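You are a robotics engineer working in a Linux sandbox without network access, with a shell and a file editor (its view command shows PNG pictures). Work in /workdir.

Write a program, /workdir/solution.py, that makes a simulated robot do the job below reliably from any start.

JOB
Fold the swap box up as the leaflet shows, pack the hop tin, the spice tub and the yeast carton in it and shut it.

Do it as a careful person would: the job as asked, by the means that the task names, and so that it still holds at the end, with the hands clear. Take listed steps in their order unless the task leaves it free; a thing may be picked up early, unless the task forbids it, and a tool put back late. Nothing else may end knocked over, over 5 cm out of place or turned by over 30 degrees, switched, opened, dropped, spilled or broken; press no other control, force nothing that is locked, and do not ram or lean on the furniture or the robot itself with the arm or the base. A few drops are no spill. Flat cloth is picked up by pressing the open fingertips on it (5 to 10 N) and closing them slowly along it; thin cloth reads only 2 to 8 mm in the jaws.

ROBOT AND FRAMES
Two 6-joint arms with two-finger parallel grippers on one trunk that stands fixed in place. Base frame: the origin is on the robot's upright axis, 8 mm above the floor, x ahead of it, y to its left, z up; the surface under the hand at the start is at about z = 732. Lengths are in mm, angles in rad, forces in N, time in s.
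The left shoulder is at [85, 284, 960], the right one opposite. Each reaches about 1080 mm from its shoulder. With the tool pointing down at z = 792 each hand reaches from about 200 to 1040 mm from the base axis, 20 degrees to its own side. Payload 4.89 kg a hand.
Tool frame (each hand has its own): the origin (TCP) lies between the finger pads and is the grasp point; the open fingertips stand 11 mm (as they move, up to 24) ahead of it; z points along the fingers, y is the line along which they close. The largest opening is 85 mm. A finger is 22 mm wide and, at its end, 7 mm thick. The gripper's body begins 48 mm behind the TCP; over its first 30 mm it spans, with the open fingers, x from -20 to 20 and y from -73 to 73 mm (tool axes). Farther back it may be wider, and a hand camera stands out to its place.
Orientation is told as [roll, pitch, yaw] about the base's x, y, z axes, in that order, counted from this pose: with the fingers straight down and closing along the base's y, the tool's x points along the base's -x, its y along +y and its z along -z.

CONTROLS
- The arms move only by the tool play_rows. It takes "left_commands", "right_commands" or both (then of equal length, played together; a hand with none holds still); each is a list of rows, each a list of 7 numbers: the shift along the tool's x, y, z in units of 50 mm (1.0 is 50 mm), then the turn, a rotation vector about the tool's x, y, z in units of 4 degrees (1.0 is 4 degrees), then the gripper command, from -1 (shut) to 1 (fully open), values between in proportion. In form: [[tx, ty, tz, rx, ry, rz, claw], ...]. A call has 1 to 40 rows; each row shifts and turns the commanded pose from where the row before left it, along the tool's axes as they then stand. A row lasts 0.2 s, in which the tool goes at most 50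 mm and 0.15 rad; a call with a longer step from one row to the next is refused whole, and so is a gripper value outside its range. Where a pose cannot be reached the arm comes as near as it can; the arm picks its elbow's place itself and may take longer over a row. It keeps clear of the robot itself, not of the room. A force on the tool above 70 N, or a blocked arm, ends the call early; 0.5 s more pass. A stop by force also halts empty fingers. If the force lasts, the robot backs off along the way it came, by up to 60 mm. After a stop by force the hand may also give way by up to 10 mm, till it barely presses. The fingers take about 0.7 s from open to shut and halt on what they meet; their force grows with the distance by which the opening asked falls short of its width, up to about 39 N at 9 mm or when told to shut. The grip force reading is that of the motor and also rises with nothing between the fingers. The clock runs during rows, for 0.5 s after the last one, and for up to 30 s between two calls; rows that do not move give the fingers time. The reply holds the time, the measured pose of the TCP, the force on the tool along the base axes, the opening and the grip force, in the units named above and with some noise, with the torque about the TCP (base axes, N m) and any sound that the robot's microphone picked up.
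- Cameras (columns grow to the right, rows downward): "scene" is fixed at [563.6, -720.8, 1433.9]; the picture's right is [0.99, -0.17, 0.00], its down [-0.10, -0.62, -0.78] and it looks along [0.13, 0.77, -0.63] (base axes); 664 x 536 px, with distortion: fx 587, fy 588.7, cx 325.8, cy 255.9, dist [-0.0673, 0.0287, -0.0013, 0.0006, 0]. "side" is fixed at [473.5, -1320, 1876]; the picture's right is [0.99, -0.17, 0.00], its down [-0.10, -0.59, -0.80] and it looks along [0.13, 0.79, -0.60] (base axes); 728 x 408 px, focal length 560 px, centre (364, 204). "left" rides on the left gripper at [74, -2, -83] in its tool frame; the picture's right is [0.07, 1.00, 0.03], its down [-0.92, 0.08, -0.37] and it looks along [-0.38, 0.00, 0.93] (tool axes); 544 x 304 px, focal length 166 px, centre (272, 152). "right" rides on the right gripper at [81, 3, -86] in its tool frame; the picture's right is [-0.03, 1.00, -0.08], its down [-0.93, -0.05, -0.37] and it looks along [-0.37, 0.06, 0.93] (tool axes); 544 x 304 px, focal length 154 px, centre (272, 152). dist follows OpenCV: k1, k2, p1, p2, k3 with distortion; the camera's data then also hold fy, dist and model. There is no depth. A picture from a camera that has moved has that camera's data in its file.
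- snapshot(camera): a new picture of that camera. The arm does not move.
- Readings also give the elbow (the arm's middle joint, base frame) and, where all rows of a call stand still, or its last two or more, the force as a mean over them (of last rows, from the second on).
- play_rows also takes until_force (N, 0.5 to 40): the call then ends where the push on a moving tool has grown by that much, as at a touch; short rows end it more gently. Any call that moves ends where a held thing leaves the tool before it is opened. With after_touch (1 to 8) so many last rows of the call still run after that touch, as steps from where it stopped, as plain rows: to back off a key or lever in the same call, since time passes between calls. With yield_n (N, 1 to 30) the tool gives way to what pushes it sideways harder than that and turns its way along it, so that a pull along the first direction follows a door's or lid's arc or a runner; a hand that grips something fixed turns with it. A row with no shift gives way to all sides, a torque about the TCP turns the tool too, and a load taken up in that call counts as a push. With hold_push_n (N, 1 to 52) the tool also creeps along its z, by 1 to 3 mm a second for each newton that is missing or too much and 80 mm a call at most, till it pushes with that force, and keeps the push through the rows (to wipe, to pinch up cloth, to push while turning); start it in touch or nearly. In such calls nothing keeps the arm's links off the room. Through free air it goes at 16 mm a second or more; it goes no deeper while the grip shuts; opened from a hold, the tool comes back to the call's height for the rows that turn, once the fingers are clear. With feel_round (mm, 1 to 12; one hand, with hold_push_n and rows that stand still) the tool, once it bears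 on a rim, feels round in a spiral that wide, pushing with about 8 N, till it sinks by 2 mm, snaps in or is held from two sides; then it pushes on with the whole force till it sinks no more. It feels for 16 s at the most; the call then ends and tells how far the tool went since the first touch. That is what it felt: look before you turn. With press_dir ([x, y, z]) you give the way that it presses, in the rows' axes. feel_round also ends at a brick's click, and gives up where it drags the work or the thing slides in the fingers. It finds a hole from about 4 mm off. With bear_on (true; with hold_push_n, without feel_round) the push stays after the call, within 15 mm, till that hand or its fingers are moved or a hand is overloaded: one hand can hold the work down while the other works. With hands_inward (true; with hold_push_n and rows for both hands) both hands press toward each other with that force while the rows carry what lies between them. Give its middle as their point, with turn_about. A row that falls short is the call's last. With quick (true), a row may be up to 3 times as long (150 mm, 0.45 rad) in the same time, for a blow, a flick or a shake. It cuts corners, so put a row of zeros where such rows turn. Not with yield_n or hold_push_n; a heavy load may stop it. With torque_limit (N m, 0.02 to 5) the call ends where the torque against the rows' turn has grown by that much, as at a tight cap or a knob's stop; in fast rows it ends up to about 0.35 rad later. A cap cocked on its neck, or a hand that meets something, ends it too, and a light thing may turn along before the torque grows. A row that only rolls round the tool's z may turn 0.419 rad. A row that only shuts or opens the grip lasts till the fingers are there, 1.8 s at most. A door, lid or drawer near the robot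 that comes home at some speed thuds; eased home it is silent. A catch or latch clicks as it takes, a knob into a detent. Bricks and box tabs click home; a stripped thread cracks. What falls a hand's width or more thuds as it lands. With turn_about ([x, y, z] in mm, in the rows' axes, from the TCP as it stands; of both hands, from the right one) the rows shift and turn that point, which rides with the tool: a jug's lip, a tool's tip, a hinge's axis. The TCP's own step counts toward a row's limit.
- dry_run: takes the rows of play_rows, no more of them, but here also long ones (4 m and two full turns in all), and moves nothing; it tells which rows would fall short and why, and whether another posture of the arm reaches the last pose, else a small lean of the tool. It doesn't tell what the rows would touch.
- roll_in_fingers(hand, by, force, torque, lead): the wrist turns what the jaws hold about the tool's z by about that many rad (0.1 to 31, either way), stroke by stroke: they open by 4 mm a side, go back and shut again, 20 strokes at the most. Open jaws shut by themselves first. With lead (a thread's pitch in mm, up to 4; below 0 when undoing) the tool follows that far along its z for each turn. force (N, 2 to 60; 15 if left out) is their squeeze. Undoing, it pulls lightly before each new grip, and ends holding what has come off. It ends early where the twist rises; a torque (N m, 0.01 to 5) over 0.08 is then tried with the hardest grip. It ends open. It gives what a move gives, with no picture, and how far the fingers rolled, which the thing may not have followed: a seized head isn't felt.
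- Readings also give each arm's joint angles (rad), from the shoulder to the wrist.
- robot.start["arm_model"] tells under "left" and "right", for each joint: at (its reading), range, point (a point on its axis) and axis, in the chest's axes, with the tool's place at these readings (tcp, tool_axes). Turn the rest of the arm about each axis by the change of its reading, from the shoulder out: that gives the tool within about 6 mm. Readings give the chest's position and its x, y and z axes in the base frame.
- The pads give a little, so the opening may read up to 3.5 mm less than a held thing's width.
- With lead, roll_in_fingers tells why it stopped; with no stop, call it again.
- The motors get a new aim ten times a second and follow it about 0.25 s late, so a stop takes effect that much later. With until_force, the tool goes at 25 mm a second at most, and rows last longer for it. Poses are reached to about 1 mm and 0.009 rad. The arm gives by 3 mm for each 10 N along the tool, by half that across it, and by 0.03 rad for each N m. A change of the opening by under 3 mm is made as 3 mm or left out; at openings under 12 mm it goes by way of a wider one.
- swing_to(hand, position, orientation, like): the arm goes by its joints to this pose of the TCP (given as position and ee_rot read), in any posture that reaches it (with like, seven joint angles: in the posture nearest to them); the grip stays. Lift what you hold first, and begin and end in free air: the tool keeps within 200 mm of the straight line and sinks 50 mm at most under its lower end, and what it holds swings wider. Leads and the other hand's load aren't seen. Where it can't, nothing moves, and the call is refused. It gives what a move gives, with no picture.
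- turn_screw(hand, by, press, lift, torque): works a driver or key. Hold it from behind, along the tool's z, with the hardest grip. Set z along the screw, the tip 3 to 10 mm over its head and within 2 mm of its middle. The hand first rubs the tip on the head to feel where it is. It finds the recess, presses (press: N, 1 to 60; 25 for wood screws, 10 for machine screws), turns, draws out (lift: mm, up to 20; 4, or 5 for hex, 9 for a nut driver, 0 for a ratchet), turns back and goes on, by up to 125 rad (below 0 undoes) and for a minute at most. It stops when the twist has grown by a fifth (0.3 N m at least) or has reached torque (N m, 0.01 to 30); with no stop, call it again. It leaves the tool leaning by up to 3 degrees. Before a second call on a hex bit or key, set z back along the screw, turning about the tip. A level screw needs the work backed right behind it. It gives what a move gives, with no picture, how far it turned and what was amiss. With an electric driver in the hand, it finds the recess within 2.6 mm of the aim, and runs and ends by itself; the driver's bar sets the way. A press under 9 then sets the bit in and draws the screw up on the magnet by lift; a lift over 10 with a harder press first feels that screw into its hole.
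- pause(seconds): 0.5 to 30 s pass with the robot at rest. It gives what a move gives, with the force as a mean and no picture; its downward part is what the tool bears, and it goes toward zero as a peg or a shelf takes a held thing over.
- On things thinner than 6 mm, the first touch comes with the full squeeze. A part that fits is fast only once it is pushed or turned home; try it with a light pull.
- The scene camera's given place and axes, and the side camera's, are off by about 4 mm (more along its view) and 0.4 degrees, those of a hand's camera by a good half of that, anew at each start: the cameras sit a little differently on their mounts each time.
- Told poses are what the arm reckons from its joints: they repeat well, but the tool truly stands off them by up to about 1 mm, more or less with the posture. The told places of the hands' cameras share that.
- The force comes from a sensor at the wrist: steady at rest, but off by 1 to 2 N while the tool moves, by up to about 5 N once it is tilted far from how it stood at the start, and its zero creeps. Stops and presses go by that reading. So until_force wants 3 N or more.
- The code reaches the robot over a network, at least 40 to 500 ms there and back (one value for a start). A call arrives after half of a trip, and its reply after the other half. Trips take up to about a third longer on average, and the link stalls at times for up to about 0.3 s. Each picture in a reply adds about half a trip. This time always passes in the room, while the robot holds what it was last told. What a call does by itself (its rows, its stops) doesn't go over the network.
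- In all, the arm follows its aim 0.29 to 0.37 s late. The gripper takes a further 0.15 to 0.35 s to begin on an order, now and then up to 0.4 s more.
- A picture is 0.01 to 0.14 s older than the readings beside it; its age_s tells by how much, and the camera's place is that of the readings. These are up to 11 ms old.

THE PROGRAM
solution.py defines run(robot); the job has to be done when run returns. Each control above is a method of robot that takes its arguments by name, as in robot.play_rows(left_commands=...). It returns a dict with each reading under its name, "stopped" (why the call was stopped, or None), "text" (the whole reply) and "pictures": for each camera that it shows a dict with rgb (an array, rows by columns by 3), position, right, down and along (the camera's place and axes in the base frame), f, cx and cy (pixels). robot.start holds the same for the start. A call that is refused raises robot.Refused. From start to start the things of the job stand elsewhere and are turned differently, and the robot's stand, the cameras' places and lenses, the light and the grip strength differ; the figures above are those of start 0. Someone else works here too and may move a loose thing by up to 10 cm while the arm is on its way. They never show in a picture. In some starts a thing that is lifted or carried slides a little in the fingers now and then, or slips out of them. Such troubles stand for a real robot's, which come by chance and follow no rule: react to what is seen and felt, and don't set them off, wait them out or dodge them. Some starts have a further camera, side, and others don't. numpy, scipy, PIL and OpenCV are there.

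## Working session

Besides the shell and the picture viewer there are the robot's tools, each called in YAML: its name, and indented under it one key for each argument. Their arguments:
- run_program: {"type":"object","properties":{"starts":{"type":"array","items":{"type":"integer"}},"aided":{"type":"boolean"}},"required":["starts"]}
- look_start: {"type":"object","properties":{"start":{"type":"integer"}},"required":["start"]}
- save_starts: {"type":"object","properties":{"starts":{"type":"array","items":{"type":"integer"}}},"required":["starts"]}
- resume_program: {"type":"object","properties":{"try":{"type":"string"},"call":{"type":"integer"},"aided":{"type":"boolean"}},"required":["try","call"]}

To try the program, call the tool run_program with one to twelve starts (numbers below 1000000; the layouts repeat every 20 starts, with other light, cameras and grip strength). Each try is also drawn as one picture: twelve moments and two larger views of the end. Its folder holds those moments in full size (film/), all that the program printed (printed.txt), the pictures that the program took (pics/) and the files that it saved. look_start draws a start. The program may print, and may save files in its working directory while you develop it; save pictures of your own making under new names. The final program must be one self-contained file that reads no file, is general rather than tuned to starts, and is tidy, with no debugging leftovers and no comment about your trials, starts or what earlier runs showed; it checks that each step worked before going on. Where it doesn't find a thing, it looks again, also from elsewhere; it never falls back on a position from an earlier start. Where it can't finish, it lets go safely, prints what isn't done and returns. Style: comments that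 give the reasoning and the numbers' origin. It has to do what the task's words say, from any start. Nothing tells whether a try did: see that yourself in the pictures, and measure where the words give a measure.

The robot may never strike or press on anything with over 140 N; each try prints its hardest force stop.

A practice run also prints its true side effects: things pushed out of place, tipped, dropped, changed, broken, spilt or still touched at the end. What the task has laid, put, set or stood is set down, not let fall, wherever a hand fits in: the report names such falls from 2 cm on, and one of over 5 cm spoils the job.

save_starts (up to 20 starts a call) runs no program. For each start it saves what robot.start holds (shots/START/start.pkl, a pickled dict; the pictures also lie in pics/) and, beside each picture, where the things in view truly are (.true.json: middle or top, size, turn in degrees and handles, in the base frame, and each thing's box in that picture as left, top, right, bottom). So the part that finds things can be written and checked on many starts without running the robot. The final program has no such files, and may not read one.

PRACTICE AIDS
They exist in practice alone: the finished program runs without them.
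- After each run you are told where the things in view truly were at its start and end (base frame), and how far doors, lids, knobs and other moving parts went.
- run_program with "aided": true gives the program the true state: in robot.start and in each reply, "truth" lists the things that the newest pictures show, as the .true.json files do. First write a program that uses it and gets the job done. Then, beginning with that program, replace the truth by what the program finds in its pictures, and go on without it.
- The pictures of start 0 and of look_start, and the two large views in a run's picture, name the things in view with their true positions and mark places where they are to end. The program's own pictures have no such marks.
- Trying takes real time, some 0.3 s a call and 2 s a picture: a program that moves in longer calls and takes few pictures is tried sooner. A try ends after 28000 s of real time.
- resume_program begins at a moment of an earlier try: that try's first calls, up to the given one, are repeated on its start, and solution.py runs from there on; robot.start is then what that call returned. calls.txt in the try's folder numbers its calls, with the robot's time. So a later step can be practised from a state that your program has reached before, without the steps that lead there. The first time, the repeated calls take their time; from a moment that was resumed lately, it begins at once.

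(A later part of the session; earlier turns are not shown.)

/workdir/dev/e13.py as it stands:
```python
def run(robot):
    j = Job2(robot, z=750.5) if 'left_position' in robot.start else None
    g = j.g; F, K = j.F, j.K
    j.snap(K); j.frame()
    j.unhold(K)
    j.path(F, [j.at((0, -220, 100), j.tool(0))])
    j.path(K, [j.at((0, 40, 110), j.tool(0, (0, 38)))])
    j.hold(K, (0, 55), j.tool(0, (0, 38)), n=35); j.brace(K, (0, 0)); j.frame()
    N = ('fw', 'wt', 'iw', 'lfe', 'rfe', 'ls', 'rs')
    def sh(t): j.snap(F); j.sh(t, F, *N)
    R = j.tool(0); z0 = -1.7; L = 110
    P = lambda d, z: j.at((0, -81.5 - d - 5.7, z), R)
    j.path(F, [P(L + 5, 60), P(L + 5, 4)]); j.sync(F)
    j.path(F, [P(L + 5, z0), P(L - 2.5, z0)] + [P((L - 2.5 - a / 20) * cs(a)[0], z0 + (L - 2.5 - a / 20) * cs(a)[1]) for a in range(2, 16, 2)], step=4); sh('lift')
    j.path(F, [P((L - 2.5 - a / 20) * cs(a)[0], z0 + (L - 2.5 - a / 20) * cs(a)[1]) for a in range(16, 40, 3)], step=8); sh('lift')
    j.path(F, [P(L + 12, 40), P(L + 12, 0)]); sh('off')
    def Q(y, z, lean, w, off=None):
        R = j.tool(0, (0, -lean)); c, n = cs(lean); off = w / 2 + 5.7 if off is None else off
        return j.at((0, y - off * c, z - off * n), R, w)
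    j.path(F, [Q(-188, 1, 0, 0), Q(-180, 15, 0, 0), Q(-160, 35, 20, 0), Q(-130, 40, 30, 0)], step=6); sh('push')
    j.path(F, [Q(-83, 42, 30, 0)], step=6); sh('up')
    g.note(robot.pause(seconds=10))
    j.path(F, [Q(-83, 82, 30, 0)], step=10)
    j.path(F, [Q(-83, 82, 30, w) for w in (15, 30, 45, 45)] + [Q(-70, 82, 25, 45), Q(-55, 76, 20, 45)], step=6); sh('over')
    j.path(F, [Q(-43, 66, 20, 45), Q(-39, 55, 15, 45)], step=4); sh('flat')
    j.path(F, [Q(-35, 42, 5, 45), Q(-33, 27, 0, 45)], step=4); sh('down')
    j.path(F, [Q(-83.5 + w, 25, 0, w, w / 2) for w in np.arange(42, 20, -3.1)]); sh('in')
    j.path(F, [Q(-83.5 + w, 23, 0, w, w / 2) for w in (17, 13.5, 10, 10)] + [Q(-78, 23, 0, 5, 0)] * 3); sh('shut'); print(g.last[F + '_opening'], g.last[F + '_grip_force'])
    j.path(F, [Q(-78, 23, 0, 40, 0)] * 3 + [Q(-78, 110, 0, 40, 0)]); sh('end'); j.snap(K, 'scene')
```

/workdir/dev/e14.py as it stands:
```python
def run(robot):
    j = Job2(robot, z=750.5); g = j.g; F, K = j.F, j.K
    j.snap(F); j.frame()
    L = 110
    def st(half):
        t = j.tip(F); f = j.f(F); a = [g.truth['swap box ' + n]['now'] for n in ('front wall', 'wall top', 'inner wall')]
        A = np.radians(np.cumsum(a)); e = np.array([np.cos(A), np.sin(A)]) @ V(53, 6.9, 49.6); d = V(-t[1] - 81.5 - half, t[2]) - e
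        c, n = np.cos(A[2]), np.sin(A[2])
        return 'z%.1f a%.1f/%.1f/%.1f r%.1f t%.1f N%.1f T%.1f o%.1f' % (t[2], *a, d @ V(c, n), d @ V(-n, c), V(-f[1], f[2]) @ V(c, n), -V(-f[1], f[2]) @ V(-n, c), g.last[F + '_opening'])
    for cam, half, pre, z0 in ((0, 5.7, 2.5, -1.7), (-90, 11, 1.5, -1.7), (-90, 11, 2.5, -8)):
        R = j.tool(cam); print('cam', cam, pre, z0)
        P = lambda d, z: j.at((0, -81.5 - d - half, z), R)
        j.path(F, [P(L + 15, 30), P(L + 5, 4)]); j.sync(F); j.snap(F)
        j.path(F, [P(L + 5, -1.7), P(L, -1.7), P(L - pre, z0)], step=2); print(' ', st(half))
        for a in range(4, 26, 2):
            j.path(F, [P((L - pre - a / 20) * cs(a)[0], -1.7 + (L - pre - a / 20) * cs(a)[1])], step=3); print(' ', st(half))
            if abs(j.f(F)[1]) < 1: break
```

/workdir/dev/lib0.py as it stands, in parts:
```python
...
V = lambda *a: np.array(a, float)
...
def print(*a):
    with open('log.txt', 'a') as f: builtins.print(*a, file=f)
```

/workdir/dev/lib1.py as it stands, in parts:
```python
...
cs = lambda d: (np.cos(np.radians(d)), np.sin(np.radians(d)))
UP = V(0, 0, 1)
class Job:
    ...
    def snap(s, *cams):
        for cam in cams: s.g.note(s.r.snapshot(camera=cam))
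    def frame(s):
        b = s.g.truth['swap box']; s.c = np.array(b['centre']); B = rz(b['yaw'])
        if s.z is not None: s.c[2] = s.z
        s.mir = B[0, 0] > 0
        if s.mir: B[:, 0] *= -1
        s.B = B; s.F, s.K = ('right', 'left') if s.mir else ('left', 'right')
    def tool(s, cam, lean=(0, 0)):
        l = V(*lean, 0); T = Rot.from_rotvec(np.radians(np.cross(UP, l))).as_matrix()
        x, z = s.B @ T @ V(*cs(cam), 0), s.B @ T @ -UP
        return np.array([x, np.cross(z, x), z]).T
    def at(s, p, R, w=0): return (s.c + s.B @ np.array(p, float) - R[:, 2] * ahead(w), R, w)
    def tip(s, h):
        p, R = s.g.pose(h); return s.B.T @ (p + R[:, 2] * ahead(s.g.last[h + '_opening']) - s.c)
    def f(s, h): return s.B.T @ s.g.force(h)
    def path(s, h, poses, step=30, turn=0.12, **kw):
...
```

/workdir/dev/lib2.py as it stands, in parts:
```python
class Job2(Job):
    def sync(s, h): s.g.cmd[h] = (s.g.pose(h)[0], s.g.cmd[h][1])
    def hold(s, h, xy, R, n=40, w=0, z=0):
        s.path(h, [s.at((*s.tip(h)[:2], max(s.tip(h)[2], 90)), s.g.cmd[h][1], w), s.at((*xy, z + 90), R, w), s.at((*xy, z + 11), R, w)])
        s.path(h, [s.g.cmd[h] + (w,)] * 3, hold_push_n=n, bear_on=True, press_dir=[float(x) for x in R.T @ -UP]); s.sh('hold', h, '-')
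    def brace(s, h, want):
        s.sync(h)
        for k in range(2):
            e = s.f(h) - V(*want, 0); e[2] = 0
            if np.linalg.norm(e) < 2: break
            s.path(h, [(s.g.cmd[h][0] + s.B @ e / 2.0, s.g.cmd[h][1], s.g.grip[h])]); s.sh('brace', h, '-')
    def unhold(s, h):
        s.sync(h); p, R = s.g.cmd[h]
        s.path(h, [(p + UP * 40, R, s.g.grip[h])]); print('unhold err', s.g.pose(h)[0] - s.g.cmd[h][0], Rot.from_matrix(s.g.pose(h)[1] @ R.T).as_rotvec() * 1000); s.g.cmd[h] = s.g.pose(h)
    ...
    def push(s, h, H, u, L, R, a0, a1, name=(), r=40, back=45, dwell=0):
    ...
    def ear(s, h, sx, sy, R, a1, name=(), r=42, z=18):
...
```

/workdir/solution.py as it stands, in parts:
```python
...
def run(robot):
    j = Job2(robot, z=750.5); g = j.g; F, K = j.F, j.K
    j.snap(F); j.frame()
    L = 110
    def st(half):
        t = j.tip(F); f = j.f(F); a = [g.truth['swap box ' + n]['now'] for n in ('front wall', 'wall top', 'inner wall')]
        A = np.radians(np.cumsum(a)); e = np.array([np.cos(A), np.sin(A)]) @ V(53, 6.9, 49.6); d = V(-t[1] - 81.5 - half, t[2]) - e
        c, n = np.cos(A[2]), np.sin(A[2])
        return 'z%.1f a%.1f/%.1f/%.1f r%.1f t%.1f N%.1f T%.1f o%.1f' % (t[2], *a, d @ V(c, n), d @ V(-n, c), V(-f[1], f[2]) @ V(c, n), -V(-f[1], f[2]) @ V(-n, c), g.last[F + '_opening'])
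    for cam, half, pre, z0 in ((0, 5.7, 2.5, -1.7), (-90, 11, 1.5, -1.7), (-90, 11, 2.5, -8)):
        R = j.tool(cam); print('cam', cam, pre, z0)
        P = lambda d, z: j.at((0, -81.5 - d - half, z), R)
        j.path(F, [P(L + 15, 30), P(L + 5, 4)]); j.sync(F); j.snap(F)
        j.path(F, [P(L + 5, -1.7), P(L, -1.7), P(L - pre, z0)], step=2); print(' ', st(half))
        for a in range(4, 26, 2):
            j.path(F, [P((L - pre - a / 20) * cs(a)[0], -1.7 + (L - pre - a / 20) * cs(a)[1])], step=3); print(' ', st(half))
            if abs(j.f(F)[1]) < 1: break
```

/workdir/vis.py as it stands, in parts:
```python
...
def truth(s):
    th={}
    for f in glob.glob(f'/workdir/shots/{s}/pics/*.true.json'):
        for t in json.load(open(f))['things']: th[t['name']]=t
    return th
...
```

```bash
cd /workdir; d=$(ls -d runs/*|tail -1); echo $d; cat $d/log.txt; cat $d/printed.txt | tail -5
```

```text
runs/018_start3
cam 0 2.5 -1.7
  z-1.0 a-0.0/0.0/-0.0 r1.2 t-1.0 N11.3 T-4.1 o0.0
  z4.7 a0.7/2.4/2.3 r0.8 t-1.1 N10.9 T1.2 o0.0
  z8.5 a1.6/3.6/3.5 r0.3 t-1.2 N10.1 T1.5 o0.0
  z12.7 a2.6/4.8/4.6 r-0.1 t-0.9 N10.1 T1.6 o0.0
  z16.6 a3.9/5.6/5.2 r-0.0 t-0.8 N7.8 T1.8 o0.0
  z20.2 a5.1/6.4/6.0 r-0.1 t-0.8 N7.1 T1.8 o0.0
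  z23.6 a6.3/7.1/6.6 r-0.4 t-0.7 N6.8 T2.5 o0.0
  z27.5 a7.5/8.0/7.4 r-0.2 t-0.5 N6.7 T2.7 o0.0
  z31.1 a9.0/8.7/8.0 r-0.6 t-0.6 N6.3 T2.3 o0.0
  z34.3 a9.4/10.1/9.4 r-0.6 t-0.4 N6.8 T2.5 o0.0
  z37.8 a11.1/10.5/9.6 r-0.7 t-0.4 N5.6 T2.9 o0.0
  z41.0 a11.5/12.0/11.1 r-0.8 t-0.1 N5.9 T2.6 o0.0
cam -90 1.5 -1.7
  z-1.2 a0.4/-0.2/-0.2 r0.2 t-1.6 N4.5 T-2.1 o0.0
  z5.3 a2.7/0.9/0.6 r0.2 t-1.3 N6.2 T1.0 o0.0
  z9.7 a3.8/2.2/1.8 r-0.0 t-1.3 N6.6 T1.2 o0.0
  z13.6 a4.8/3.2/2.7 r-0.0 t-1.0 N6.6 T1.3 o0.0
  z16.8 a6.0/3.8/3.3 r-0.1 t-1.2 N4.5 T1.7 o0.0
  z20.6 a6.9/5.0/4.4 r-0.3 t-1.1 N5.6 T1.3 o0.0
  z24.1 a7.6/6.3/5.6 r-0.2 t-1.2 N5.4 T1.9 o0.0
  z28.0 a8.7/7.3/6.6 r-0.4 t-0.9 N5.3 T2.0 o0.0
  z31.6 a9.4/8.7/7.9 r-0.2 t-1.0 N6.5 T2.5 o0.0
  z34.9 a10.4/9.5/8.7 r-0.3 t-0.7 N6.2 T2.7 o0.0
  z38.4 a11.8/10.4/9.4 r-0.4 t-1.0 N5.5 T2.8 o0.0
  z41.9 a12.8/11.1/10.1 r-0.0 t-0.5 N3.4 T2.7 o0.0
cam -90 2.5 -8
  z-1.3 a0.3/-0.2/0.0 r0.1 t-1.7 N11.3 T-18.9 o0.0
  z5.5 a2.8/1.1/0.8 r-0.2 t-1.6 N6.7 T1.1 o0.0
  z9.9 a3.7/2.4/2.0 r-0.4 t-1.2 N7.0 T0.9 o0.0
  z12.9 a4.3/3.5/3.1 r-0.7 t-1.3 N8.6 T1.2 o0.0
  z16.5 a5.1/4.8/4.2 r-0.8 t-1.4 N8.0 T1.8 o0.0
  z19.8 a6.0/5.7/5.2 r-0.7 t-1.4 N7.8 T2.2 o0.0
  z23.8 a7.0/6.8/6.2 r-0.7 t-1.1 N7.2 T2.0 o0.0
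  z27.9 a8.1/7.9/7.2 r-0.7 t-0.8 N6.7 T2.3 o0.0
  z31.3 a8.8/9.1/8.3 r-0.7 t-0.6 N7.0 T2.9 o0.0
  z35.0 a10.5/9.5/8.7 r-0.7 t-0.6 N6.2 T3.1 o0.0
  z38.1 a11.6/10.2/9.4 r-0.5 t-0.6 N4.8 T3.0 o0.0
  z41.9 a12.7/11.4/10.4 r-0.5 t-0.5 N5.1 T3.0 o0.0
```

```bash
cd /workdir
python3 - <<'EOF'
s=open('dev/e13.py').read()
a=s.index("    j.snap(K); j.frame()"); b=s.index("    N = (")
s=s[:a]+"    j.snap(F); j.frame()\n"+s[b:]
a=s.index("    j.path(F, [P(L + 5, 60)"); b=s.index("    j.path(F, [P(L + 12, 40)")
s=s[:a]+"""    A = lambda a: P((L - 3 - a / 16) * cs(a)[0], z0 + (L - 3 - a / 16) * cs(a)[1])
    j.path(F, [P(L + 5, z0), A(0)], step=2)
    j.path(F, [A(a) for a in np.linspace(0, 36, 60)], step=2); sh('lift')
"""+s[b:]
open('dev/e13.py','w').write(s)
EOF
cat dev/lib0.py dev/lib1.py dev/lib2.py dev/e13.py > solution.py
```

```text
(no output)
```

resume_program:
  try: "017_start3"
  call: 63
  aided: true

```text
start 3: the program ran to its end; ended at 261 s after 28 calls; force stops 0; side effects: hb swap box is still touched; picture: runs/019_start3/film.png
truly, at the start (base frame, mm): swap box middle [568.0, 27.0, 751.0], turned -160.0 degrees; hop tin middle [487.0, 363.0, 760.0], turned 44.0 degrees; swap box inside top [568.0, 25.0, 753.0], turned -160.0 degrees; spice tub middle [503.0, -379.0, 760.0], turned 165.0 degrees; yeast carton middle [632.0, 408.0, 760.0], turned -14.0 degrees; marmalade jar middle [679.0, 524.0, 804.0], turned -156.0 degrees; swap box back wall middle [605.0, -75.0, 751.0], turned to -0.0 degrees (shut 90.0, open 0.0); swap box lid middle [641.0, -171.0, 751.0], turned to 0.0 degrees (shut 90.0, open 0.0); swap box right lid wing middle [546.0, -210.0, 751.0], turned to 0.0 degrees (shut 90.0, open 0.0); swap box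 right back ear middle [499.0, -113.0, 751.0], turned to 0.0 degrees (shut 90.0, open 0.0); swap box left lid wing middle [738.0, -139.0, 751.0], turned to 0.0 degrees (shut 90.0, open 0.0); swap box left back ear middle [711.0, -35.0, 751.0], turned to 0.0 degrees (shut 90.0, open 0.0); swap box lid flap middle [675.0, -263.0, 751.0], turned to 0.0 degrees (shut 90.0, open 0.0); swap box right side middle [462.0, -12.0, 751.0], turned to -0.0 degrees (shut 90.0, open 0.0); swap box left side middle [674.0, 66.0, 751.0], turned to -0.0 degrees (shut 90.0, open 0.0); disc case middle [917.0, 465.0, 812.0], turned -127.0 degrees
truly, at the end (base frame, mm): swap box middle [568.0, 25.0, 751.0], turned -159.0 degrees; hop tin middle [487.0, 363.0, 760.0], turned 44.0 degrees; swap box inside top [569.0, 24.0, 753.0], turned -159.0 degrees; spice tub middle [503.0, -379.0, 760.0], turned 165.0 degrees; yeast carton middle [632.0, 408.0, 760.0], turned -14.0 degrees; swap box back wall middle [607.0, -76.0, 751.0], turned to 0.0 degrees (shut 90.0, open 0.0); swap box right back ear middle [538.0, -74.0, 783.0], turned to 83.1 degrees (shut 90.0, open 0.0); swap box left back ear middle [665.0, -34.0, 785.0], turned to 68.2 degrees (shut 90.0, open 0.0); swap box right side middle [482.0, -7.0, 777.0], turned to 77.8 degrees (shut 90.0, open 0.0); swap box right front ear middle [479.0, 82.0, 783.0], turned to 77.9 degrees (shut 90.0, open 0.0); swap box left side middle [658.0, 59.0, 776.0], turned to 70.3 degrees (shut 90.0, open 0.0); swap box left front ear middle [602.0, 132.0, 785.0], turned to 69.7 degrees (shut 90.0, open 0.0); swap box front wall middle [530.0, 127.0, 751.0], turned to -0.0 degrees (shut 90.0, open 0.0); swap box lid middle [643.0, -172.0, 751.0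], turned to -0.0 degrees (shut 90.0, open 0.0); swap box wall top middle [520.0, 155.0, 751.0], turned to 0.7 degrees (shut 90.0, open 0.0); swap box inner wall middle [509.0, 182.0, 751.0], turned to -0.8 degrees (shut 90.0, open 0.0)
truly, parts that move: swap box back wall turns from 90 (shut) to 0 (open) degrees: -0 at the start, -0 to -0 on the way, 0 at the end; swap box lid turns from 90 (shut) to 0 (open) degrees: 0 at the start, 0 to 0 on the way, -0 at the end; swap box right lid wing turns from 90 (shut) to 0 (open) degrees: 0 at the start, 0 to 0 on the way, 0 at the end; swap box right back ear turns from 90 (shut) to 0 (open) degrees: 0 at the start, 0 to 83.2 on the way, 83.1 at the end; swap box left lid wing turns from 90 (shut) to 0 (open) degrees: 0 at the start, 0 to 0 on the way, 0 at the end; swap box left back ear turns from 90 (shut) to 0 (open) degrees: 0 at the start, 0 to 68.3 on the way, 68.2 at the end; swap box lid flap turns from 90 (shut) to 0 (open) degrees: 0 at the start, 0 to 0 on the way, 0 at the end; swap box right side turns from 90 (shut) to 0 (open) degrees: -0 at the start, -0 to 77.8 on the way, 77.8 at the end
```

```bash
cd /workdir; d=$(ls -d runs/*|tail -1); echo $d; cat $d/log.txt; cat $d/printed.txt | tail -5
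```

```text
runs/019_start3
lift [  -0.5 -172.1   59.3] F [-0.2 -0.8  0.1] o [ 0.1  2.6 34.6] box [-0.6  1.3  0.5] -159.0 0 fw=0 iw=-1 lfe=70 ls=70 rfe=78 rs=78 wt=0
off [   0.5 -208.9   -0.5] F [ 0.  -0.2  0.2] o [ 0.1  2.7 35.1] box [-0.6  1.3  0.5] -159.0 0 fw=0 iw=-1 lfe=70 ls=70 rfe=78 rs=78 wt=0
push [   0.2 -134.8   36.9] F [-0.  -1.5  0.5] o [-0.3  2.4 34.7] box [-0.6  1.3  0.5] -159.0 0 fw=0 iw=-1 lfe=70 ls=70 rfe=78 rs=78 wt=1
up [ -0.3 -87.4  38.7] F [-0.  -0.9  0.2] o [-0.1  2.4 34.8] box [-0.6  1.3  0.5] -159.0 0 fw=0 iw=-1 lfe=70 ls=70 rfe=78 rs=78 wt=1
over [ -0.4 -81.3  66.2] F [ 0.5 -0.6  0.1] o [-0.5  2.6 34.7] box [-0.6  1.3  0.5] -159.0 0 fw=-0 iw=-1 lfe=70 ls=70 rfe=78 rs=78 wt=1
flat [ -0.5 -65.4  47.5] F [ 0.6 -0.9  0.4] o [-0.4  2.3 34.8] box [-0.6  1.3  0.5] -159.0 0 fw=-0 iw=-1 lfe=70 ls=70 rfe=78 rs=78 wt=1
down [ -0.2 -60.8  26.3] F [-0.2 -0.5  0.2] o [-0.9  2.5 34.4] box [-0.6  1.3  0.5] -159.0 0 fw=-0 iw=-1 lfe=70 ls=70 rfe=78 rs=78 wt=1
in [ -0.4 -72.7  24.1] F [0.  0.4 0.1] o [-0.5  2.2 34.9] box [-0.6  1.3  0.5] -159.0 0 fw=-0 iw=-1 lfe=70 ls=70 rfe=78 rs=78 wt=1
shut [ -0.1 -77.5  22.4] F [ 0.  -0.4  0.2] o [-0.7  2.2 34.7] box [-0.6  1.3  0.5] -159.0 0 fw=-0 iw=-1 lfe=70 ls=70 rfe=78 rs=78 wt=1
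4.8 0.1
end [ -0.9 -77.3 109.4] F [ 0.3 -0.1  0. ] o [-0.7  2.2 34.7] box [-0.6  1.3  0.5] -159.0 0 fw=-0 iw=-1 lfe=70 ls=70 rfe=78 rs=78 wt=1
```

```bash
cd /workdir
python3 - <<'EOF'
s=open('dev/e14.py').read()
s=s.replace("((0, 5.7, 2.5, -1.7), (-90, 11, 1.5, -1.7), (-90, 11, 2.5, -8))","((0, 5.7, 3, -1.7), (-90, 11, 3.5, -1.7))").replace("a / 20","a / 16").replace("range(4, 26, 2)","[4, 8] + list(range(10, 40, 2))")
s=s.replace("            if abs(j.f(F)[1]) < 1: break\n","            if abs(j.f(F)[1]) < 1: break\n        else: return\n")
open('dev/e14.py','w').write(s)
EOF
cat dev/lib0.py dev/lib1.py dev/lib2.py dev/e14.py > solution.py
```

```text
(no output)
```

resume_program:
  try: "017_start3"
  call: 63
  aided: true

```text
start 3: the program ran to its end; ended at 257 s after 39 calls; force stops 0; side effects: hb swap box is still touched; hb swap box inner is still touched; picture: runs/020_start3/film.png
truly, at the start (base frame, mm): swap box middle [568.0, 27.0, 751.0], turned -160.0 degrees; hop tin middle [487.0, 363.0, 760.0], turned 44.0 degrees; swap box inside top [568.0, 25.0, 753.0], turned -160.0 degrees; spice tub middle [503.0, -379.0, 760.0], turned 165.0 degrees; yeast carton middle [632.0, 408.0, 760.0], turned -14.0 degrees; marmalade jar middle [679.0, 524.0, 804.0], turned -156.0 degrees; swap box back wall middle [605.0, -75.0, 751.0], turned to -0.0 degrees (shut 90.0, open 0.0); swap box lid middle [641.0, -171.0, 751.0], turned to 0.0 degrees (shut 90.0, open 0.0); swap box right lid wing middle [546.0, -210.0, 751.0], turned to 0.0 degrees (shut 90.0, open 0.0); swap box right back ear middle [499.0, -113.0, 751.0], turned to 0.0 degrees (shut 90.0, open 0.0); swap box left lid wing middle [738.0, -139.0, 751.0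], turned to 0.0 degrees (shut 90.0, open 0.0); swap box left back ear middle [711.0, -35.0, 751.0], turned to 0.0 degrees (shut 90.0, open 0.0); swap box lid flap middle [675.0, -263.0, 751.0], turned to 0.0 degrees (shut 90.0, open 0.0); swap box right side middle [462.0, -12.0, 751.0], turned to -0.0 degrees (shut 90.0, open 0.0); swap box left side middle [674.0, 66.0, 751.0], turned to -0.0 degrees (shut 90.0, open 0.0); disc case middle [917.0, 465.0, 812.0], turned -127.0 degrees
truly, at the end (base frame, mm): swap box middle [569.0, 24.0, 751.0], turned -159.0 degrees; hop tin middle [487.0, 363.0, 760.0], turned 44.0 degrees; swap box inside top [569.0, 23.0, 753.0], turned -159.0 degrees; spice tub middle [503.0, -379.0, 760.0], turned 165.0 degrees; yeast carton middle [632.0, 408.0, 760.0], turned -14.0 degrees; swap box back wall middle [607.0, -77.0, 751.0], turned to 0.1 degrees (shut 90.0, open 0.0); swap box inner wall middle [515.0, 166.0, 795.0], turned to 14.0 degrees (shut 90.0, open 0.0); swap box right back ear middle [538.0, -74.0, 783.0], turned to 83.2 degrees (shut 90.0, open 0.0); swap box left back ear middle [665.0, -34.0, 785.0], turned to 68.2 degrees (shut 90.0, open 0.0); swap box wall top middle [521.0, 150.0, 771.0], turned to 22.0 degrees (shut 90.0, open 0.0); swap box front wall middle [531.0, 124.0, 760.0], turned to 19.5 degrees (shut 90.0, open 0.0); swap box right side middle [482.0, -8.0, 777.0], turned to 77.8 degrees (shut 90.0, open 0.0); swap box left side middle [658.0, 58.0, 776.0], turned to 70.3 degrees (shut 90.0, open 0.0); swap box right front ear middle [479.0, 81.0, 783.0], turned to 77.9 degrees (shut 90.0, open 0.0); swap box left front ear middle [602.0, 132.0, 785.0], turned to 69.7 degrees (shut 90.0, open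 0.0); swap box lid middle [643.0, -173.0, 751.0], turned to -0.1 degrees (shut 90.0, open 0.0)
truly, parts that move: swap box back wall turns from 90 (shut) to 0 (open) degrees: -0 at the start, -0 to 0.1 on the way, 0.1 at the end; swap box lid turns from 90 (shut) to 0 (open) degrees: 0 at the start, -0.1 to 0 on the way, -0.1 at the end; swap box right lid wing turns from 90 (shut) to 0 (open) degrees: 0 at the start, 0 to 0 on the way, 0 at the end; swap box right back ear turns from 90 (shut) to 0 (open) degrees: 0 at the start, 0 to 83.2 on the way, 83.2 at the end; swap box left lid wing turns from 90 (shut) to 0 (open) degrees: 0 at the start, 0 to 0 on the way, 0 at the end; swap box left back ear turns from 90 (shut) to 0 (open) degrees: 0 at the start, 0 to 68.3 on the way, 68.2 at the end; swap box lid flap turns from 90 (shut) to 0 (open) degrees: 0 at the start, 0 to 0 on the way, 0 at the end; swap box right side turns from 90 (shut) to 0 (open) degrees: -0 at the start, -0 to 77.8 on the way, 77.8 at the end
```

```bash
cd /workdir; d=$(ls -d runs/*|tail -1); echo $d; cat $d/log.txt; cat $d/printed.txt | tail -5
```

```text
runs/020_start3
cam 0 3 -1.7
  z-1.0 a-0.0/0.0/-0.0 r1.2 t-1.0 N11.5 T-4.1 o0.0
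  z4.9 a0.7/2.6/2.5 r0.8 t-1.3 N10.6 T1.0 o0.0
  z13.3 a2.2/5.5/5.3 r0.3 t-0.9 N9.6 T1.8 o0.0
  z16.6 a2.7/6.9/6.6 r-0.1 t-0.9 N10.3 T2.1 o0.0
  z20.4 a3.8/7.9/7.6 r-0.2 t-0.9 N9.2 T2.4 o0.0
  z24.0 a5.7/8.0/7.6 r-0.4 t-0.8 N7.9 T2.5 o0.0
  z27.9 a6.6/9.3/8.7 r-0.5 t-0.6 N7.3 T2.3 o0.0
  z31.1 a8.1/9.5/8.8 r-0.4 t-0.4 N6.8 T2.5 o0.0
  z34.6 a8.7/11.0/10.3 r-0.6 t-0.3 N7.5 T2.8 o0.0
  z37.7 a10.1/11.5/10.7 r-0.7 t-0.3 N6.7 T2.8 o0.0
  z41.0 a10.9/12.7/11.9 r-0.9 t-0.1 N6.8 T3.5 o0.0
  z44.2 a12.3/13.3/12.4 r-0.9 t-0.1 N6.3 T3.4 o0.0
  z48.0 a13.8/14.1/13.0 r-0.8 t0.2 N5.6 T3.8 o0.0
  z50.9 a14.8/14.4/13.3 r-0.5 t1.1 N4.7 T2.9 o0.0
  z54.0 a0.7/-0.0/0.2 r-20.0 t52.8 N0.4 T-0.2 o0.0
cam -90 3.5 -1.7
  z-1.0 a0.7/-0.0/0.2 r-0.1 t-2.5 N9.2 T-3.1 o0.0
  z5.1 a2.7/1.4/1.1 r-0.2 t-2.4 N9.7 T1.1 o0.0
  z12.7 a4.2/4.1/3.6 r-0.5 t-2.4 N9.5 T1.6 o0.0
  z16.1 a4.4/5.7/5.2 r-0.5 t-2.2 N9.1 T1.6 o0.0
  z19.8 a4.7/7.2/6.8 r-0.6 t-1.8 N10.4 T2.4 o0.0
  z23.4 a5.4/8.7/8.2 r-0.5 t-2.1 N9.8 T2.3 o0.0
  z27.3 a6.8/9.5/8.9 r-0.7 t-1.9 N9.0 T3.1 o0.0
  z30.9 a8.0/10.4/9.7 r-0.8 t-1.9 N7.8 T3.1 o0.0
  z34.2 a8.3/12.0/11.2 r-0.8 t-1.6 N8.0 T3.4 o0.0
  z37.5 a9.8/12.4/11.6 r-0.7 t-1.6 N7.9 T3.1 o0.0
  z40.7 a11.2/13.1/12.1 r-0.9 t-1.7 N7.2 T3.5 o0.0
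  z44.4 a12.7/13.7/12.8 r-0.8 t-1.5 N6.5 T3.2 o0.0
  z47.9 a13.2/15.8/14.0 r-0.7 t-1.2 N6.3 T3.7 o0.0
  z50.5 a14.2/17.0/14.0 r-0.7 t-1.1 N4.9 T3.7 o0.0
  z53.6 a15.8/18.1/14.0 r-0.7 t-1.4 N4.6 T3.3 o0.0
  z56.0 a16.7/19.3/14.0 r-0.7 t-1.2 N3.8 T3.2 o0.0
  z59.4 a18.4/20.8/14.0 r-1.0 t-1.1 N3.8 T3.3 o0.0
  z61.8 a19.5/22.0/14.0 r-0.9 t-1.0 N3.5 T2.9 o0.0
```

```bash
cd /workdir
python3 - <<'EOF'
s=open('dev/e13.py').read()
a=s.index("    A = lambda a"); b=s.index("    def Q(")
s=s[:a]+"""    A = lambda a, pre=3.5: P(53 + (57 - pre) * cs(a)[0], z0 + (57 - pre) * cs(a)[1])
    j.path(F, [P(L + 5, z0), A(0)] + [A(a, 3.5 + a / 30) for a in np.linspace(0, 32, 14)], step=2.5); sh('lift')
    j.path(F, [P(L + 5, 15), P(L + 5, z0)], step=5); sh('off')
"""+s[b:]
s=s.replace("Q(-188, 1, 0, 0), Q(-180, 15, 0, 0), Q(-160, 35, 20, 0), Q(-130, 40, 30, 0)], step=6); sh('push')","Q(-188, -1, 0, 0), Q(-185, 15, 0, 0), Q(-175, 35, 10, 0), Q(-155, 45, 25, 0), Q(-130, 45, 30, 0)], step=4); sh('push')\n    if g.truth['swap box front wall']['now'] < 10: return")
open('dev/e13.py','w').write(s)
EOF
cat dev/lib0.py dev/lib1.py dev/lib2.py dev/e13.py > solution.py
```

```text
(no output)
```

resume_program:
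  try: "017_start3"
  call: 63
  aided: true

```text
start 3: the program ran to its end; ended at 214 s after 8 calls; force stops 0; side effects: hb swap box is still touched; hb swap box inner is still touched; picture: runs/021_start3/film.png
truly, at the start (base frame, mm): swap box middle [568.0, 27.0, 751.0], turned -160.0 degrees; hop tin middle [487.0, 363.0, 760.0], turned 44.0 degrees; swap box inside top [568.0, 25.0, 753.0], turned -160.0 degrees; spice tub middle [503.0, -379.0, 760.0], turned 165.0 degrees; yeast carton middle [632.0, 408.0, 760.0], turned -14.0 degrees; marmalade jar middle [679.0, 524.0, 804.0], turned -156.0 degrees; swap box back wall middle [605.0, -75.0, 751.0], turned to -0.0 degrees (shut 90.0, open 0.0); swap box lid middle [641.0, -171.0, 751.0], turned to 0.0 degrees (shut 90.0, open 0.0); swap box right lid wing middle [546.0, -210.0, 751.0], turned to 0.0 degrees (shut 90.0, open 0.0); swap box right back ear middle [499.0, -113.0, 751.0], turned to 0.0 degrees (shut 90.0, open 0.0); swap box left lid wing middle [738.0, -139.0, 751.0], turned to 0.0 degrees (shut 90.0, open 0.0); swap box left back ear middle [711.0, -35.0, 751.0], turned to 0.0 degrees (shut 90.0, open 0.0); swap box lid flap middle [675.0, -263.0, 751.0], turned to 0.0 degrees (shut 90.0, open 0.0); swap box right side middle [462.0, -12.0, 751.0], turned to -0.0 degrees (shut 90.0, open 0.0); swap box left side middle [674.0, 66.0, 751.0], turned to -0.0 degrees (shut 90.0, open 0.0); disc case middle [917.0, 465.0, 812.0], turned -127.0 degrees
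truly, at the end (base frame, mm): swap box middle [568.0, 25.0, 751.0], turned -159.0 degrees; hop tin middle [487.0, 363.0, 760.0], turned 44.0 degrees; swap box inside top [569.0, 23.0, 753.0], turned -159.0 degrees; spice tub middle [503.0, -379.0, 760.0], turned 165.0 degrees; yeast carton middle [632.0, 408.0, 760.0], turned -14.0 degrees; swap box inner wall middle [521.0, 151.0, 779.0], turned to 78.9 degrees (shut 90.0, open 0.0); swap box back wall middle [606.0, -76.0, 751.0], turned to 0.0 degrees (shut 90.0, open 0.0); swap box wall top middle [519.0, 154.0, 753.0], turned to 24.2 degrees (shut 90.0, open 0.0); swap box right back ear middle [537.0, -74.0, 783.0], turned to 83.2 degrees (shut 90.0, open 0.0); swap box left back ear middle [665.0, -34.0, 785.0], turned to 68.3 degrees (shut 90.0, open 0.0); swap box front wall middle [530.0, 126.0, 751.0], turned to -0.0 degrees (shut 90.0, open 0.0); swap box right front ear middle [478.0, 81.0, 783.0], turned to 77.9 degrees (shut 90.0, open 0.0); swap box left front ear middle [602.0, 132.0, 785.0], turned to 69.8 degrees (shut 90.0, open 0.0); swap box right side middle [482.0, -8.0, 777.0], turned to 77.8 degrees (shut 90.0, open 0.0); swap box left side middle [657.0, 59.0, 776.0], turned to 70.3 degrees (shut 90.0, open 0.0); swap box lid middle [643.0, -173.0, 751.0], turned to -0.0 degrees (shut 90.0, open 0.0)
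truly, parts that move: swap box back wall turns from 90 (shut) to 0 (open) degrees: -0 at the start, -0 to -0 on the way, 0 at the end; swap box lid turns from 90 (shut) to 0 (open) degrees: 0 at the start, 0 to 0 on the way, -0 at the end; swap box right lid wing turns from 90 (shut) to 0 (open) degrees: 0 at the start, 0 to 0 on the way, 0 at the end; swap box right back ear turns from 90 (shut) to 0 (open) degrees: 0 at the start, 0 to 83.2 on the way, 83.2 at the end; swap box left lid wing turns from 90 (shut) to 0 (open) degrees: 0 at the start, 0 to 0 on the way, 0 at the end; swap box left back ear turns from 90 (shut) to 0 (open) degrees: 0 at the start, 0 to 68.3 on the way, 68.3 at the end; swap box lid flap turns from 90 (shut) to 0 (open) degrees: 0 at the start, 0 to 0 on the way, 0 at the end; swap box right side turns from 90 (shut) to 0 (open) degrees: -0 at the start, -0 to 77.8 on the way, 77.8 at the end
```

```bash
cd /workdir; d=$(ls -d runs/*|tail -1); echo $d; cat $d/log.txt; cat $d/printed.txt | tail -5
```

```text
runs/021_start3
lift [  -0.2 -189.5   26.2] F [ -0.8 -13.5   3.8] o [ 0.9  1.7 35.2] box [-0.6  1.3  0.5] -159.0 0 fw=-0 iw=16 lfe=70 ls=70 rfe=78 rs=78 wt=15
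off [   0.2 -202.5   -0.9] F [-0.1 -0.3  3.2] o [ 0.5  1.8 34.7] box [-0.6  1.3  0.5] -159.0 0 fw=0 iw=3 lfe=70 ls=70 rfe=78 rs=78 wt=0
push [  -0.5 -135.2   42.9] F [ 1.6 -3.4  3.4] o [ 0.1  2.7 34.5] box [-0.6  1.3  0.5] -159.0 0 fw=-0 iw=79 lfe=70 ls=70 rfe=78 rs=78 wt=24
```

```bash
cd /workdir
python3 - <<'EOF'
s=open('dev/e13.py').read()
a=s.index("    j.path(F, [Q(-188, -1"); b=s.index("    j.path(F, [Q(-83, 42")
s=s[:a]+"""    C = lambda a: P((100 - a / 25) * cs(a)[0], (100 - a / 25) * cs(a)[1])
    j.path(F, [P(108, z0), P(105, 12), P(97, 28)] + [C(a) for a in range(22, 50, 4)], step=4); sh('arc')
    j.path(F, [C(a) for a in range(50, 100, 4)], step=7); sh('arc')
    j.path(F, [C(a) for a in range(90, 30, -10)] + [P(120, 50), Q(-200, 20, 30, 0)], step=20); sh('off')
    j.path(F, [Q(-150, 30, 30, 0), Q(-110, 42, 30, 0)], step=6); sh('push')
    if g.truth['swap box front wall']['now'] < 10: return
"""+s[b:]
open('dev/e13.py','w').write(s)
EOF
cat dev/lib0.py dev/lib1.py dev/lib2.py dev/e13.py > solution.py
```

```text
(no output)
```

resume_program:
  try: "017_start3"
  call: 63
  aided: true

```text
start 3: the program ran to its end; ended at 269 s after 32 calls; force stops 0; side effects: hb swap box is still touched; picture: runs/022_start3/film.png
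truly, at the start (base frame, mm): swap box middle [568.0, 27.0, 751.0], turned -160.0 degrees; hop tin middle [487.0, 363.0, 760.0], turned 44.0 degrees; swap box inside top [568.0, 25.0, 753.0], turned -160.0 degrees; spice tub middle [503.0, -379.0, 760.0], turned 165.0 degrees; yeast carton middle [632.0, 408.0, 760.0], turned -14.0 degrees; marmalade jar middle [679.0, 524.0, 804.0], turned -156.0 degrees; swap box back wall middle [605.0, -75.0, 751.0], turned to -0.0 degrees (shut 90.0, open 0.0); swap box lid middle [641.0, -171.0, 751.0], turned to 0.0 degrees (shut 90.0, open 0.0); swap box right lid wing middle [546.0, -210.0, 751.0], turned to 0.0 degrees (shut 90.0, open 0.0); swap box right back ear middle [499.0, -113.0, 751.0], turned to 0.0 degrees (shut 90.0, open 0.0); swap box left lid wing middle [738.0, -139.0, 751.0], turned to 0.0 degrees (shut 90.0, open 0.0); swap box left back ear middle [711.0, -35.0, 751.0], turned to 0.0 degrees (shut 90.0, open 0.0); swap box lid flap middle [675.0, -263.0, 751.0], turned to 0.0 degrees (shut 90.0, open 0.0); swap box right side middle [462.0, -12.0, 751.0], turned to -0.0 degrees (shut 90.0, open 0.0); swap box left side middle [674.0, 66.0, 751.0], turned to -0.0 degrees (shut 90.0, open 0.0); disc case middle [917.0, 465.0, 812.0], turned -127.0 degrees
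truly, at the end (base frame, mm): swap box middle [568.0, 25.0, 751.0], turned -159.0 degrees; hop tin middle [487.0, 363.0, 760.0], turned 44.0 degrees; swap box inside top [569.0, 23.0, 753.0], turned -159.0 degrees; spice tub middle [503.0, -379.0, 760.0], turned 165.0 degrees; yeast carton middle [632.0, 408.0, 760.0], turned -14.0 degrees; swap box back wall middle [607.0, -76.0, 751.0], turned to 0.0 degrees (shut 90.0, open 0.0); swap box inner wall middle [531.0, 123.0, 826.0], turned to 19.8 degrees (shut 90.0, open 0.0); swap box right back ear middle [538.0, -74.0, 783.0], turned to 83.1 degrees (shut 90.0, open 0.0); swap box left back ear middle [664.0, -34.0, 785.0], turned to 68.2 degrees (shut 90.0, open 0.0); swap box wall top middle [529.0, 130.0, 798.0], turned to 31.9 degrees (shut 90.0, open 0.0); swap box front wall middle [534.0, 116.0, 773.0], turned to 54.8 degrees (shut 90.0, open 0.0); swap box right front ear middle [480.0, 80.0, 783.0], turned to 80.0 degrees (shut 90.0, open 0.0); swap box left front ear middle [602.0, 129.0, 785.0], turned to 75.2 degrees (shut 90.0, open 0.0); swap box right side middle [483.0, -8.0, 777.0], turned to 79.1 degrees (shut 90.0, open 0.0); swap box left side middle [657.0, 58.0, 777.0], turned to 71.6 degrees (shut 90.0, open 0.0); swap box lid middle [643.0, -173.0, 751.0], turned to -0.0 degrees (shut 90.0, open 0.0)
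truly, parts that move: swap box back wall turns from 90 (shut) to 0 (open) degrees: -0 at the start, -0 to -0 on the way, 0 at the end; swap box lid turns from 90 (shut) to 0 (open) degrees: 0 at the start, 0 to 0 on the way, -0 at the end; swap box right lid wing turns from 90 (shut) to 0 (open) degrees: 0 at the start, 0 to 0 on the way, 0 at the end; swap box right back ear turns from 90 (shut) to 0 (open) degrees: 0 at the start, 0 to 83.2 on the way, 83.1 at the end; swap box left lid wing turns from 90 (shut) to 0 (open) degrees: 0 at the start, 0 to 0 on the way, 0 at the end; swap box left back ear turns from 90 (shut) to 0 (open) degrees: 0 at the start, 0 to 68.3 on the way, 68.2 at the end; swap box lid flap turns from 90 (shut) to 0 (open) degrees: 0 at the start, 0 to 0 on the way, 0 at the end; swap box right side turns from 90 (shut) to 0 (open) degrees: -0 at the start, -0 to 79.1 on the way, 79.1 at the end
```

```bash
cd /workdir; d=$(ls -d runs/*|tail -1); echo $d; cat $d/log.txt; cat $d/printed.txt | tail -5
```

```text
runs/022_start3
lift [  -0.2 -189.5   26.2] F [ -0.8 -13.5   3.8] o [ 0.9  1.7 35.2] box [-0.6  1.3  0.5] -159.0 0 fw=-0 iw=16 lfe=70 ls=70 rfe=78 rs=78 wt=15
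off [  -0.1 -202.1   -0.9] F [0.4 0.  1.1] o [ 0.5  1.8 34.9] box [-0.6  1.3  0.5] -159.0 0 fw=-0 iw=3 lfe=70 ls=70 rfe=78 rs=78 wt=0
arc [  -0.  -156.6   69.5] F [-0.4 -3.2 -0.1] o [ 0.3  2.9 34.6] box [-0.6  1.3  0.5] -159.0 0 fw=22 iw=18 lfe=70 ls=70 rfe=78 rs=78 wt=31
arc [ -0.  -73.9  95.4] F [ 0.5 -1.5  3.5] o [ 0.2  2.7 34.7] box [-0.6  1.3  0.5] -159.0 0 fw=75 iw=17 lfe=83 ls=66 rfe=85 rs=77 wt=32
off [  -0.3 -204.8   16.5] F [ 0.4 -0.6  0.4] o [ 0.7  3.2 35. ] box [-0.6  1.3  0.5] -159.0 0 fw=27 iw=6 lfe=70 ls=66 rfe=78 rs=77 wt=15
push [  -0.4 -114.7   38.6] F [-0.7 -2.5  0. ] o [ 0.2  2.8 34.9] box [-0.6  1.3  0.5] -159.0 0 fw=61 iw=8 lfe=75 ls=65 rfe=81 rs=77 wt=19
up [ -0.2 -88.3  39.1] F [ 0.8 -4.   2.1] o [-0.2  2.8 34.5] box [-0.6  1.3  0.5] -159.0 0 fw=90 iw=7 lfe=94 ls=65 rfe=91 rs=77 wt=15
over [ -0.4 -82.   67.2] F [ 0.6 -3.1  3. ] o [-0.4  2.8 34.3] box [-0.6  1.3  0.5] -159.0 0 fw=94 iw=12 lfe=106 ls=66 rfe=109 rs=77 wt=26
flat [ -0.5 -63.8  54.6] F [ 2.   1.5 15.3] o [-1.1  2.8 34.2] box [-0.6  1.3  0.5] -159.0 0 fw=98 iw=18 lfe=129 ls=74 rfe=133 rs=75 wt=50
down [ -1.1 -61.1  33.2] F [ 0.5 -6.8 15.1] o [-0.7  2.8 34.3] box [-0.6  1.3  0.5] -159.0 0 fw=95 iw=18 lfe=122 ls=77 rfe=119 rs=78 wt=54
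in [ -1.1 -70.   32.2] F [-0.4  4.1  9.7] o [-0.9  2.5 34.4] box [-0.6  1.3  0.5] -159.0 0 fw=83 iw=25 lfe=110 ls=77 rfe=106 rs=78 wt=61
shut [ -1.4 -76.3  31.4] F [-0.3  0.  12.8] o [-0.9  2.6 34.2] box [-0.6  1.3  0.5] -159.0 0 fw=77 iw=39 lfe=103 ls=78 rfe=98 rs=79 wt=55
48.0 13.7
  stopped: stopped in row 6 (left hand): the held thing left the tool; the commanded pose is now the 
end [ -0.6 -77.1  99.8] F [ 0.6 -0.2 -0.3] o [-1.1  1.3  3.9] box [-0.6  1.3  0.5] -159.0 0 fw=55 iw=20 lfe=75 ls=72 rfe=80 rs=79 wt=32
```

```bash
cd /workdir
cat >> dev/lib2.py <<'EOF'
    def lift(s, h, H, u, L, R, top=27, pre=4.5, name=(), half=11):
        u = V(*u, 0); H = V(*H, 0); z0 = -2.2
        P = lambda d, z: s.at(H + u * (d + half) + UP * z, R)
        s.path(h, [P(L + 5, 70), P(L + 5, 4)]); s.sync(h)
        s.path(h, [P(L + 5, z0), P(L - pre, z0)], step=2); s.sh('edge', h, *name)
        s.path(h, [P((L - pre - a / 30) * cs(a)[0], -1.5 + (L - pre - a / 30) * cs(a)[1]) for a in np.linspace(0, top, 12)], step=3); s.sh('lift', h, *name)
        s.path(h, [P(L + 5, 10), P(L + 5, 0)], step=5); s.sh('off', h, *name)
EOF
cat > dev/e15.py <<'EOF'
def run(robot):
    j = Job2(robot); g = j.g; F, K = j.F, j.K
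    R = j.tool(0); RK = j.tool(0, (0, 38)); RF = j.tool(0, (0, -38))
    j.path(K, [j.at((0, 120, 150), RK)])
    j.hold(F, (0, -40), R, n=8); j.z = j.c[2] + j.tip(F)[2] - 1.5; print('z', j.z); j.frame(); j.unhold(F)
    j.path(F, [j.at((150, -50, 100), R)])
    j.hold(K, (0, 15), RK, n=45)
    j.brace(K, (-4, 0)); j.frame(); j.snap(F)
    j.lift(F, (86.5, -5), (1, 0), 53, R, name=['rs']); j.frame()
    j.push(F, (86.5, -20), (1, 0), 53, R, 0, 140, ['rs', 'rfe'])
    for t in (5, 10, 30, 30): j.push(F, (86.5, -20), (1, 0), 53, R, 55, 140, ['rs', 'rfe'], dwell=t, back=55)
    j.path(F, [j.at((0, -90, 90), R)])
    j.brace(K, (4, 0)); j.frame(); j.snap(F)
    j.lift(F, (-86.5, -5), (-1, 0), 53, R, name=['ls', 'rs']); j.frame()
    j.push(F, (-86.5, -20), (-1, 0), 53, R, 0, 140, ['ls', 'rs', 'lfe'], dwell=30)
    j.ear(F, -1, -1, R, 165, ['ls', 'lfe'])
    j.ear(F, 1, -1, R, 165, ['rs', 'rfe'])
    j.path(F, [j.at((0, -150, 100), R)]); j.snap(F, 'scene')
EOF
cat dev/lib0.py dev/lib1.py dev/lib2.py dev/e15.py > solution.py
```

```text
(no output)
```

run_program:
  starts: [23]
  aided: true

```text
start 23: the program ran to its end; ended at 215 s after 48 calls; force stops 0; side effects: hb swap box is still touched; picture: runs/023_start23/film.png
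truly, at the start (base frame, mm): swap box middle [568.0, 27.0, 751.0], turned -160.0 degrees; hop tin middle [487.0, 363.0, 760.0], turned 44.0 degrees; swap box inside top [568.0, 25.0, 753.0], turned -160.0 degrees; spice tub middle [503.0, -379.0, 760.0], turned 165.0 degrees; yeast carton middle [632.0, 408.0, 760.0], turned -14.0 degrees; swap box right back ear middle [499.0, -113.0, 751.0], turned to 0.0 degrees (shut 90.0, open 0.0); swap box right lid wing middle [546.0, -210.0, 751.0], turned to 0.0 degrees (shut 90.0, open 0.0); swap box back wall middle [605.0, -75.0, 751.0], turned to -0.0 degrees (shut 90.0, open 0.0); swap box lid middle [641.0, -171.0, 751.0], turned to 0.0 degrees (shut 90.0, open 0.0); swap box right side middle [462.0, -12.0, 751.0], turned to -0.0 degrees (shut 90.0, open 0.0); swap box inner wall middle [510.0, 184.0, 751.0], turned to -0.0 degrees (shut 90.0, open 0.0); swap box wall top middle [520.0, 157.0, 751.0], turned to -0.0 degrees (shut 90.0, open 0.0); swap box lid flap middle [675.0, -263.0, 751.0], turned to 0.0 degrees (shut 90.0, open 0.0); swap box left back ear middle [711.0, -35.0, 751.0], turned to 0.0 degrees (shut 90.0, open 0.0); swap box left lid wing middle [738.0, -139.0, 751.0], turned to 0.0 degrees (shut 90.0, open 0.0); marmalade jar middle [679.0, 524.0, 804.0], turned -156.0 degrees
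truly, at the end (base frame, mm): swap box middle [568.0, 27.0, 751.0], turned -160.0 degrees; hop tin middle [487.0, 363.0, 760.0], turned 44.0 degrees; swap box inside top [569.0, 25.0, 753.0], turned -160.0 degrees; spice tub middle [503.0, -379.0, 760.0], turned 165.0 degrees; yeast carton middle [632.0, 408.0, 760.0], turned -14.0 degrees; swap box back wall middle [606.0, -74.0, 751.0], turned to 0.0 degrees (shut 90.0, open 0.0); swap box left side middle [675.0, 66.0, 751.0], turned to 0.0 degrees (shut 90.0, open 0.0); swap box right side middle [462.0, -12.0, 751.0], turned to 0.4 degrees (shut 90.0, open 0.0); swap box wall top middle [520.0, 157.0, 751.0], turned to -0.0 degrees (shut 90.0, open 0.0); swap box inner wall middle [510.0, 184.0, 751.0], turned to 0.0 degrees (shut 90.0, open 0.0); swap box front wall middle [531.0, 129.0, 751.0], turned to -0.0 degrees (shut 90.0, open 0.0); swap box left back ear middle [712.0, -35.0, 751.0], turned to 0.0 degrees (shut 90.0, open 0.0); swap box right back ear middle [500.0, -113.0, 751.0], turned to -0.0 degrees (shut 90.0, open 0.0); swap box left front ear middle [637.0, 167.0, 751.0], turned to -0.0 degrees (shut 90.0, open 0.0); swap box right front ear middle [425.0, 89.0, 751.0], turned to -0.0 degrees (shut 90.0, open 0.0); swap box lid middle [642.0, -171.0, 751.0], turned to -0.0 degrees (shut 90.0, open 0.0)
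truly, parts that move: swap box right back ear turns from 90 (shut) to 0 (open) degrees: 0 at the start, 0 to 0 on the way, -0 at the end; swap box right lid wing turns from 90 (shut) to 0 (open) degrees: 0 at the start, 0 to 0 on the way, 0 at the end; swap box back wall turns from 90 (shut) to 0 (open) degrees: -0 at the start, -0 to -0 on the way, 0 at the end; swap box lid turns from 90 (shut) to 0 (open) degrees: 0 at the start, 0 to 0 on the way, -0 at the end; swap box right side turns from 90 (shut) to 0 (open) degrees: -0 at the start, -0 to 0.4 on the way, 0.4 at the end; swap box inner wall turns from 90 (shut) to 0 (open) degrees: -0 at the start, -0 to -0 on the way, 0 at the end; swap box wall top turns from 90 (shut) to 0 (open) degrees: -0 at the start, -0 to -0 on the way, -0 at the end; swap box lid flap turns from 90 (shut) to 0 (open) degrees: 0 at the start, 0 to 0 on the way, 0 at the end
```

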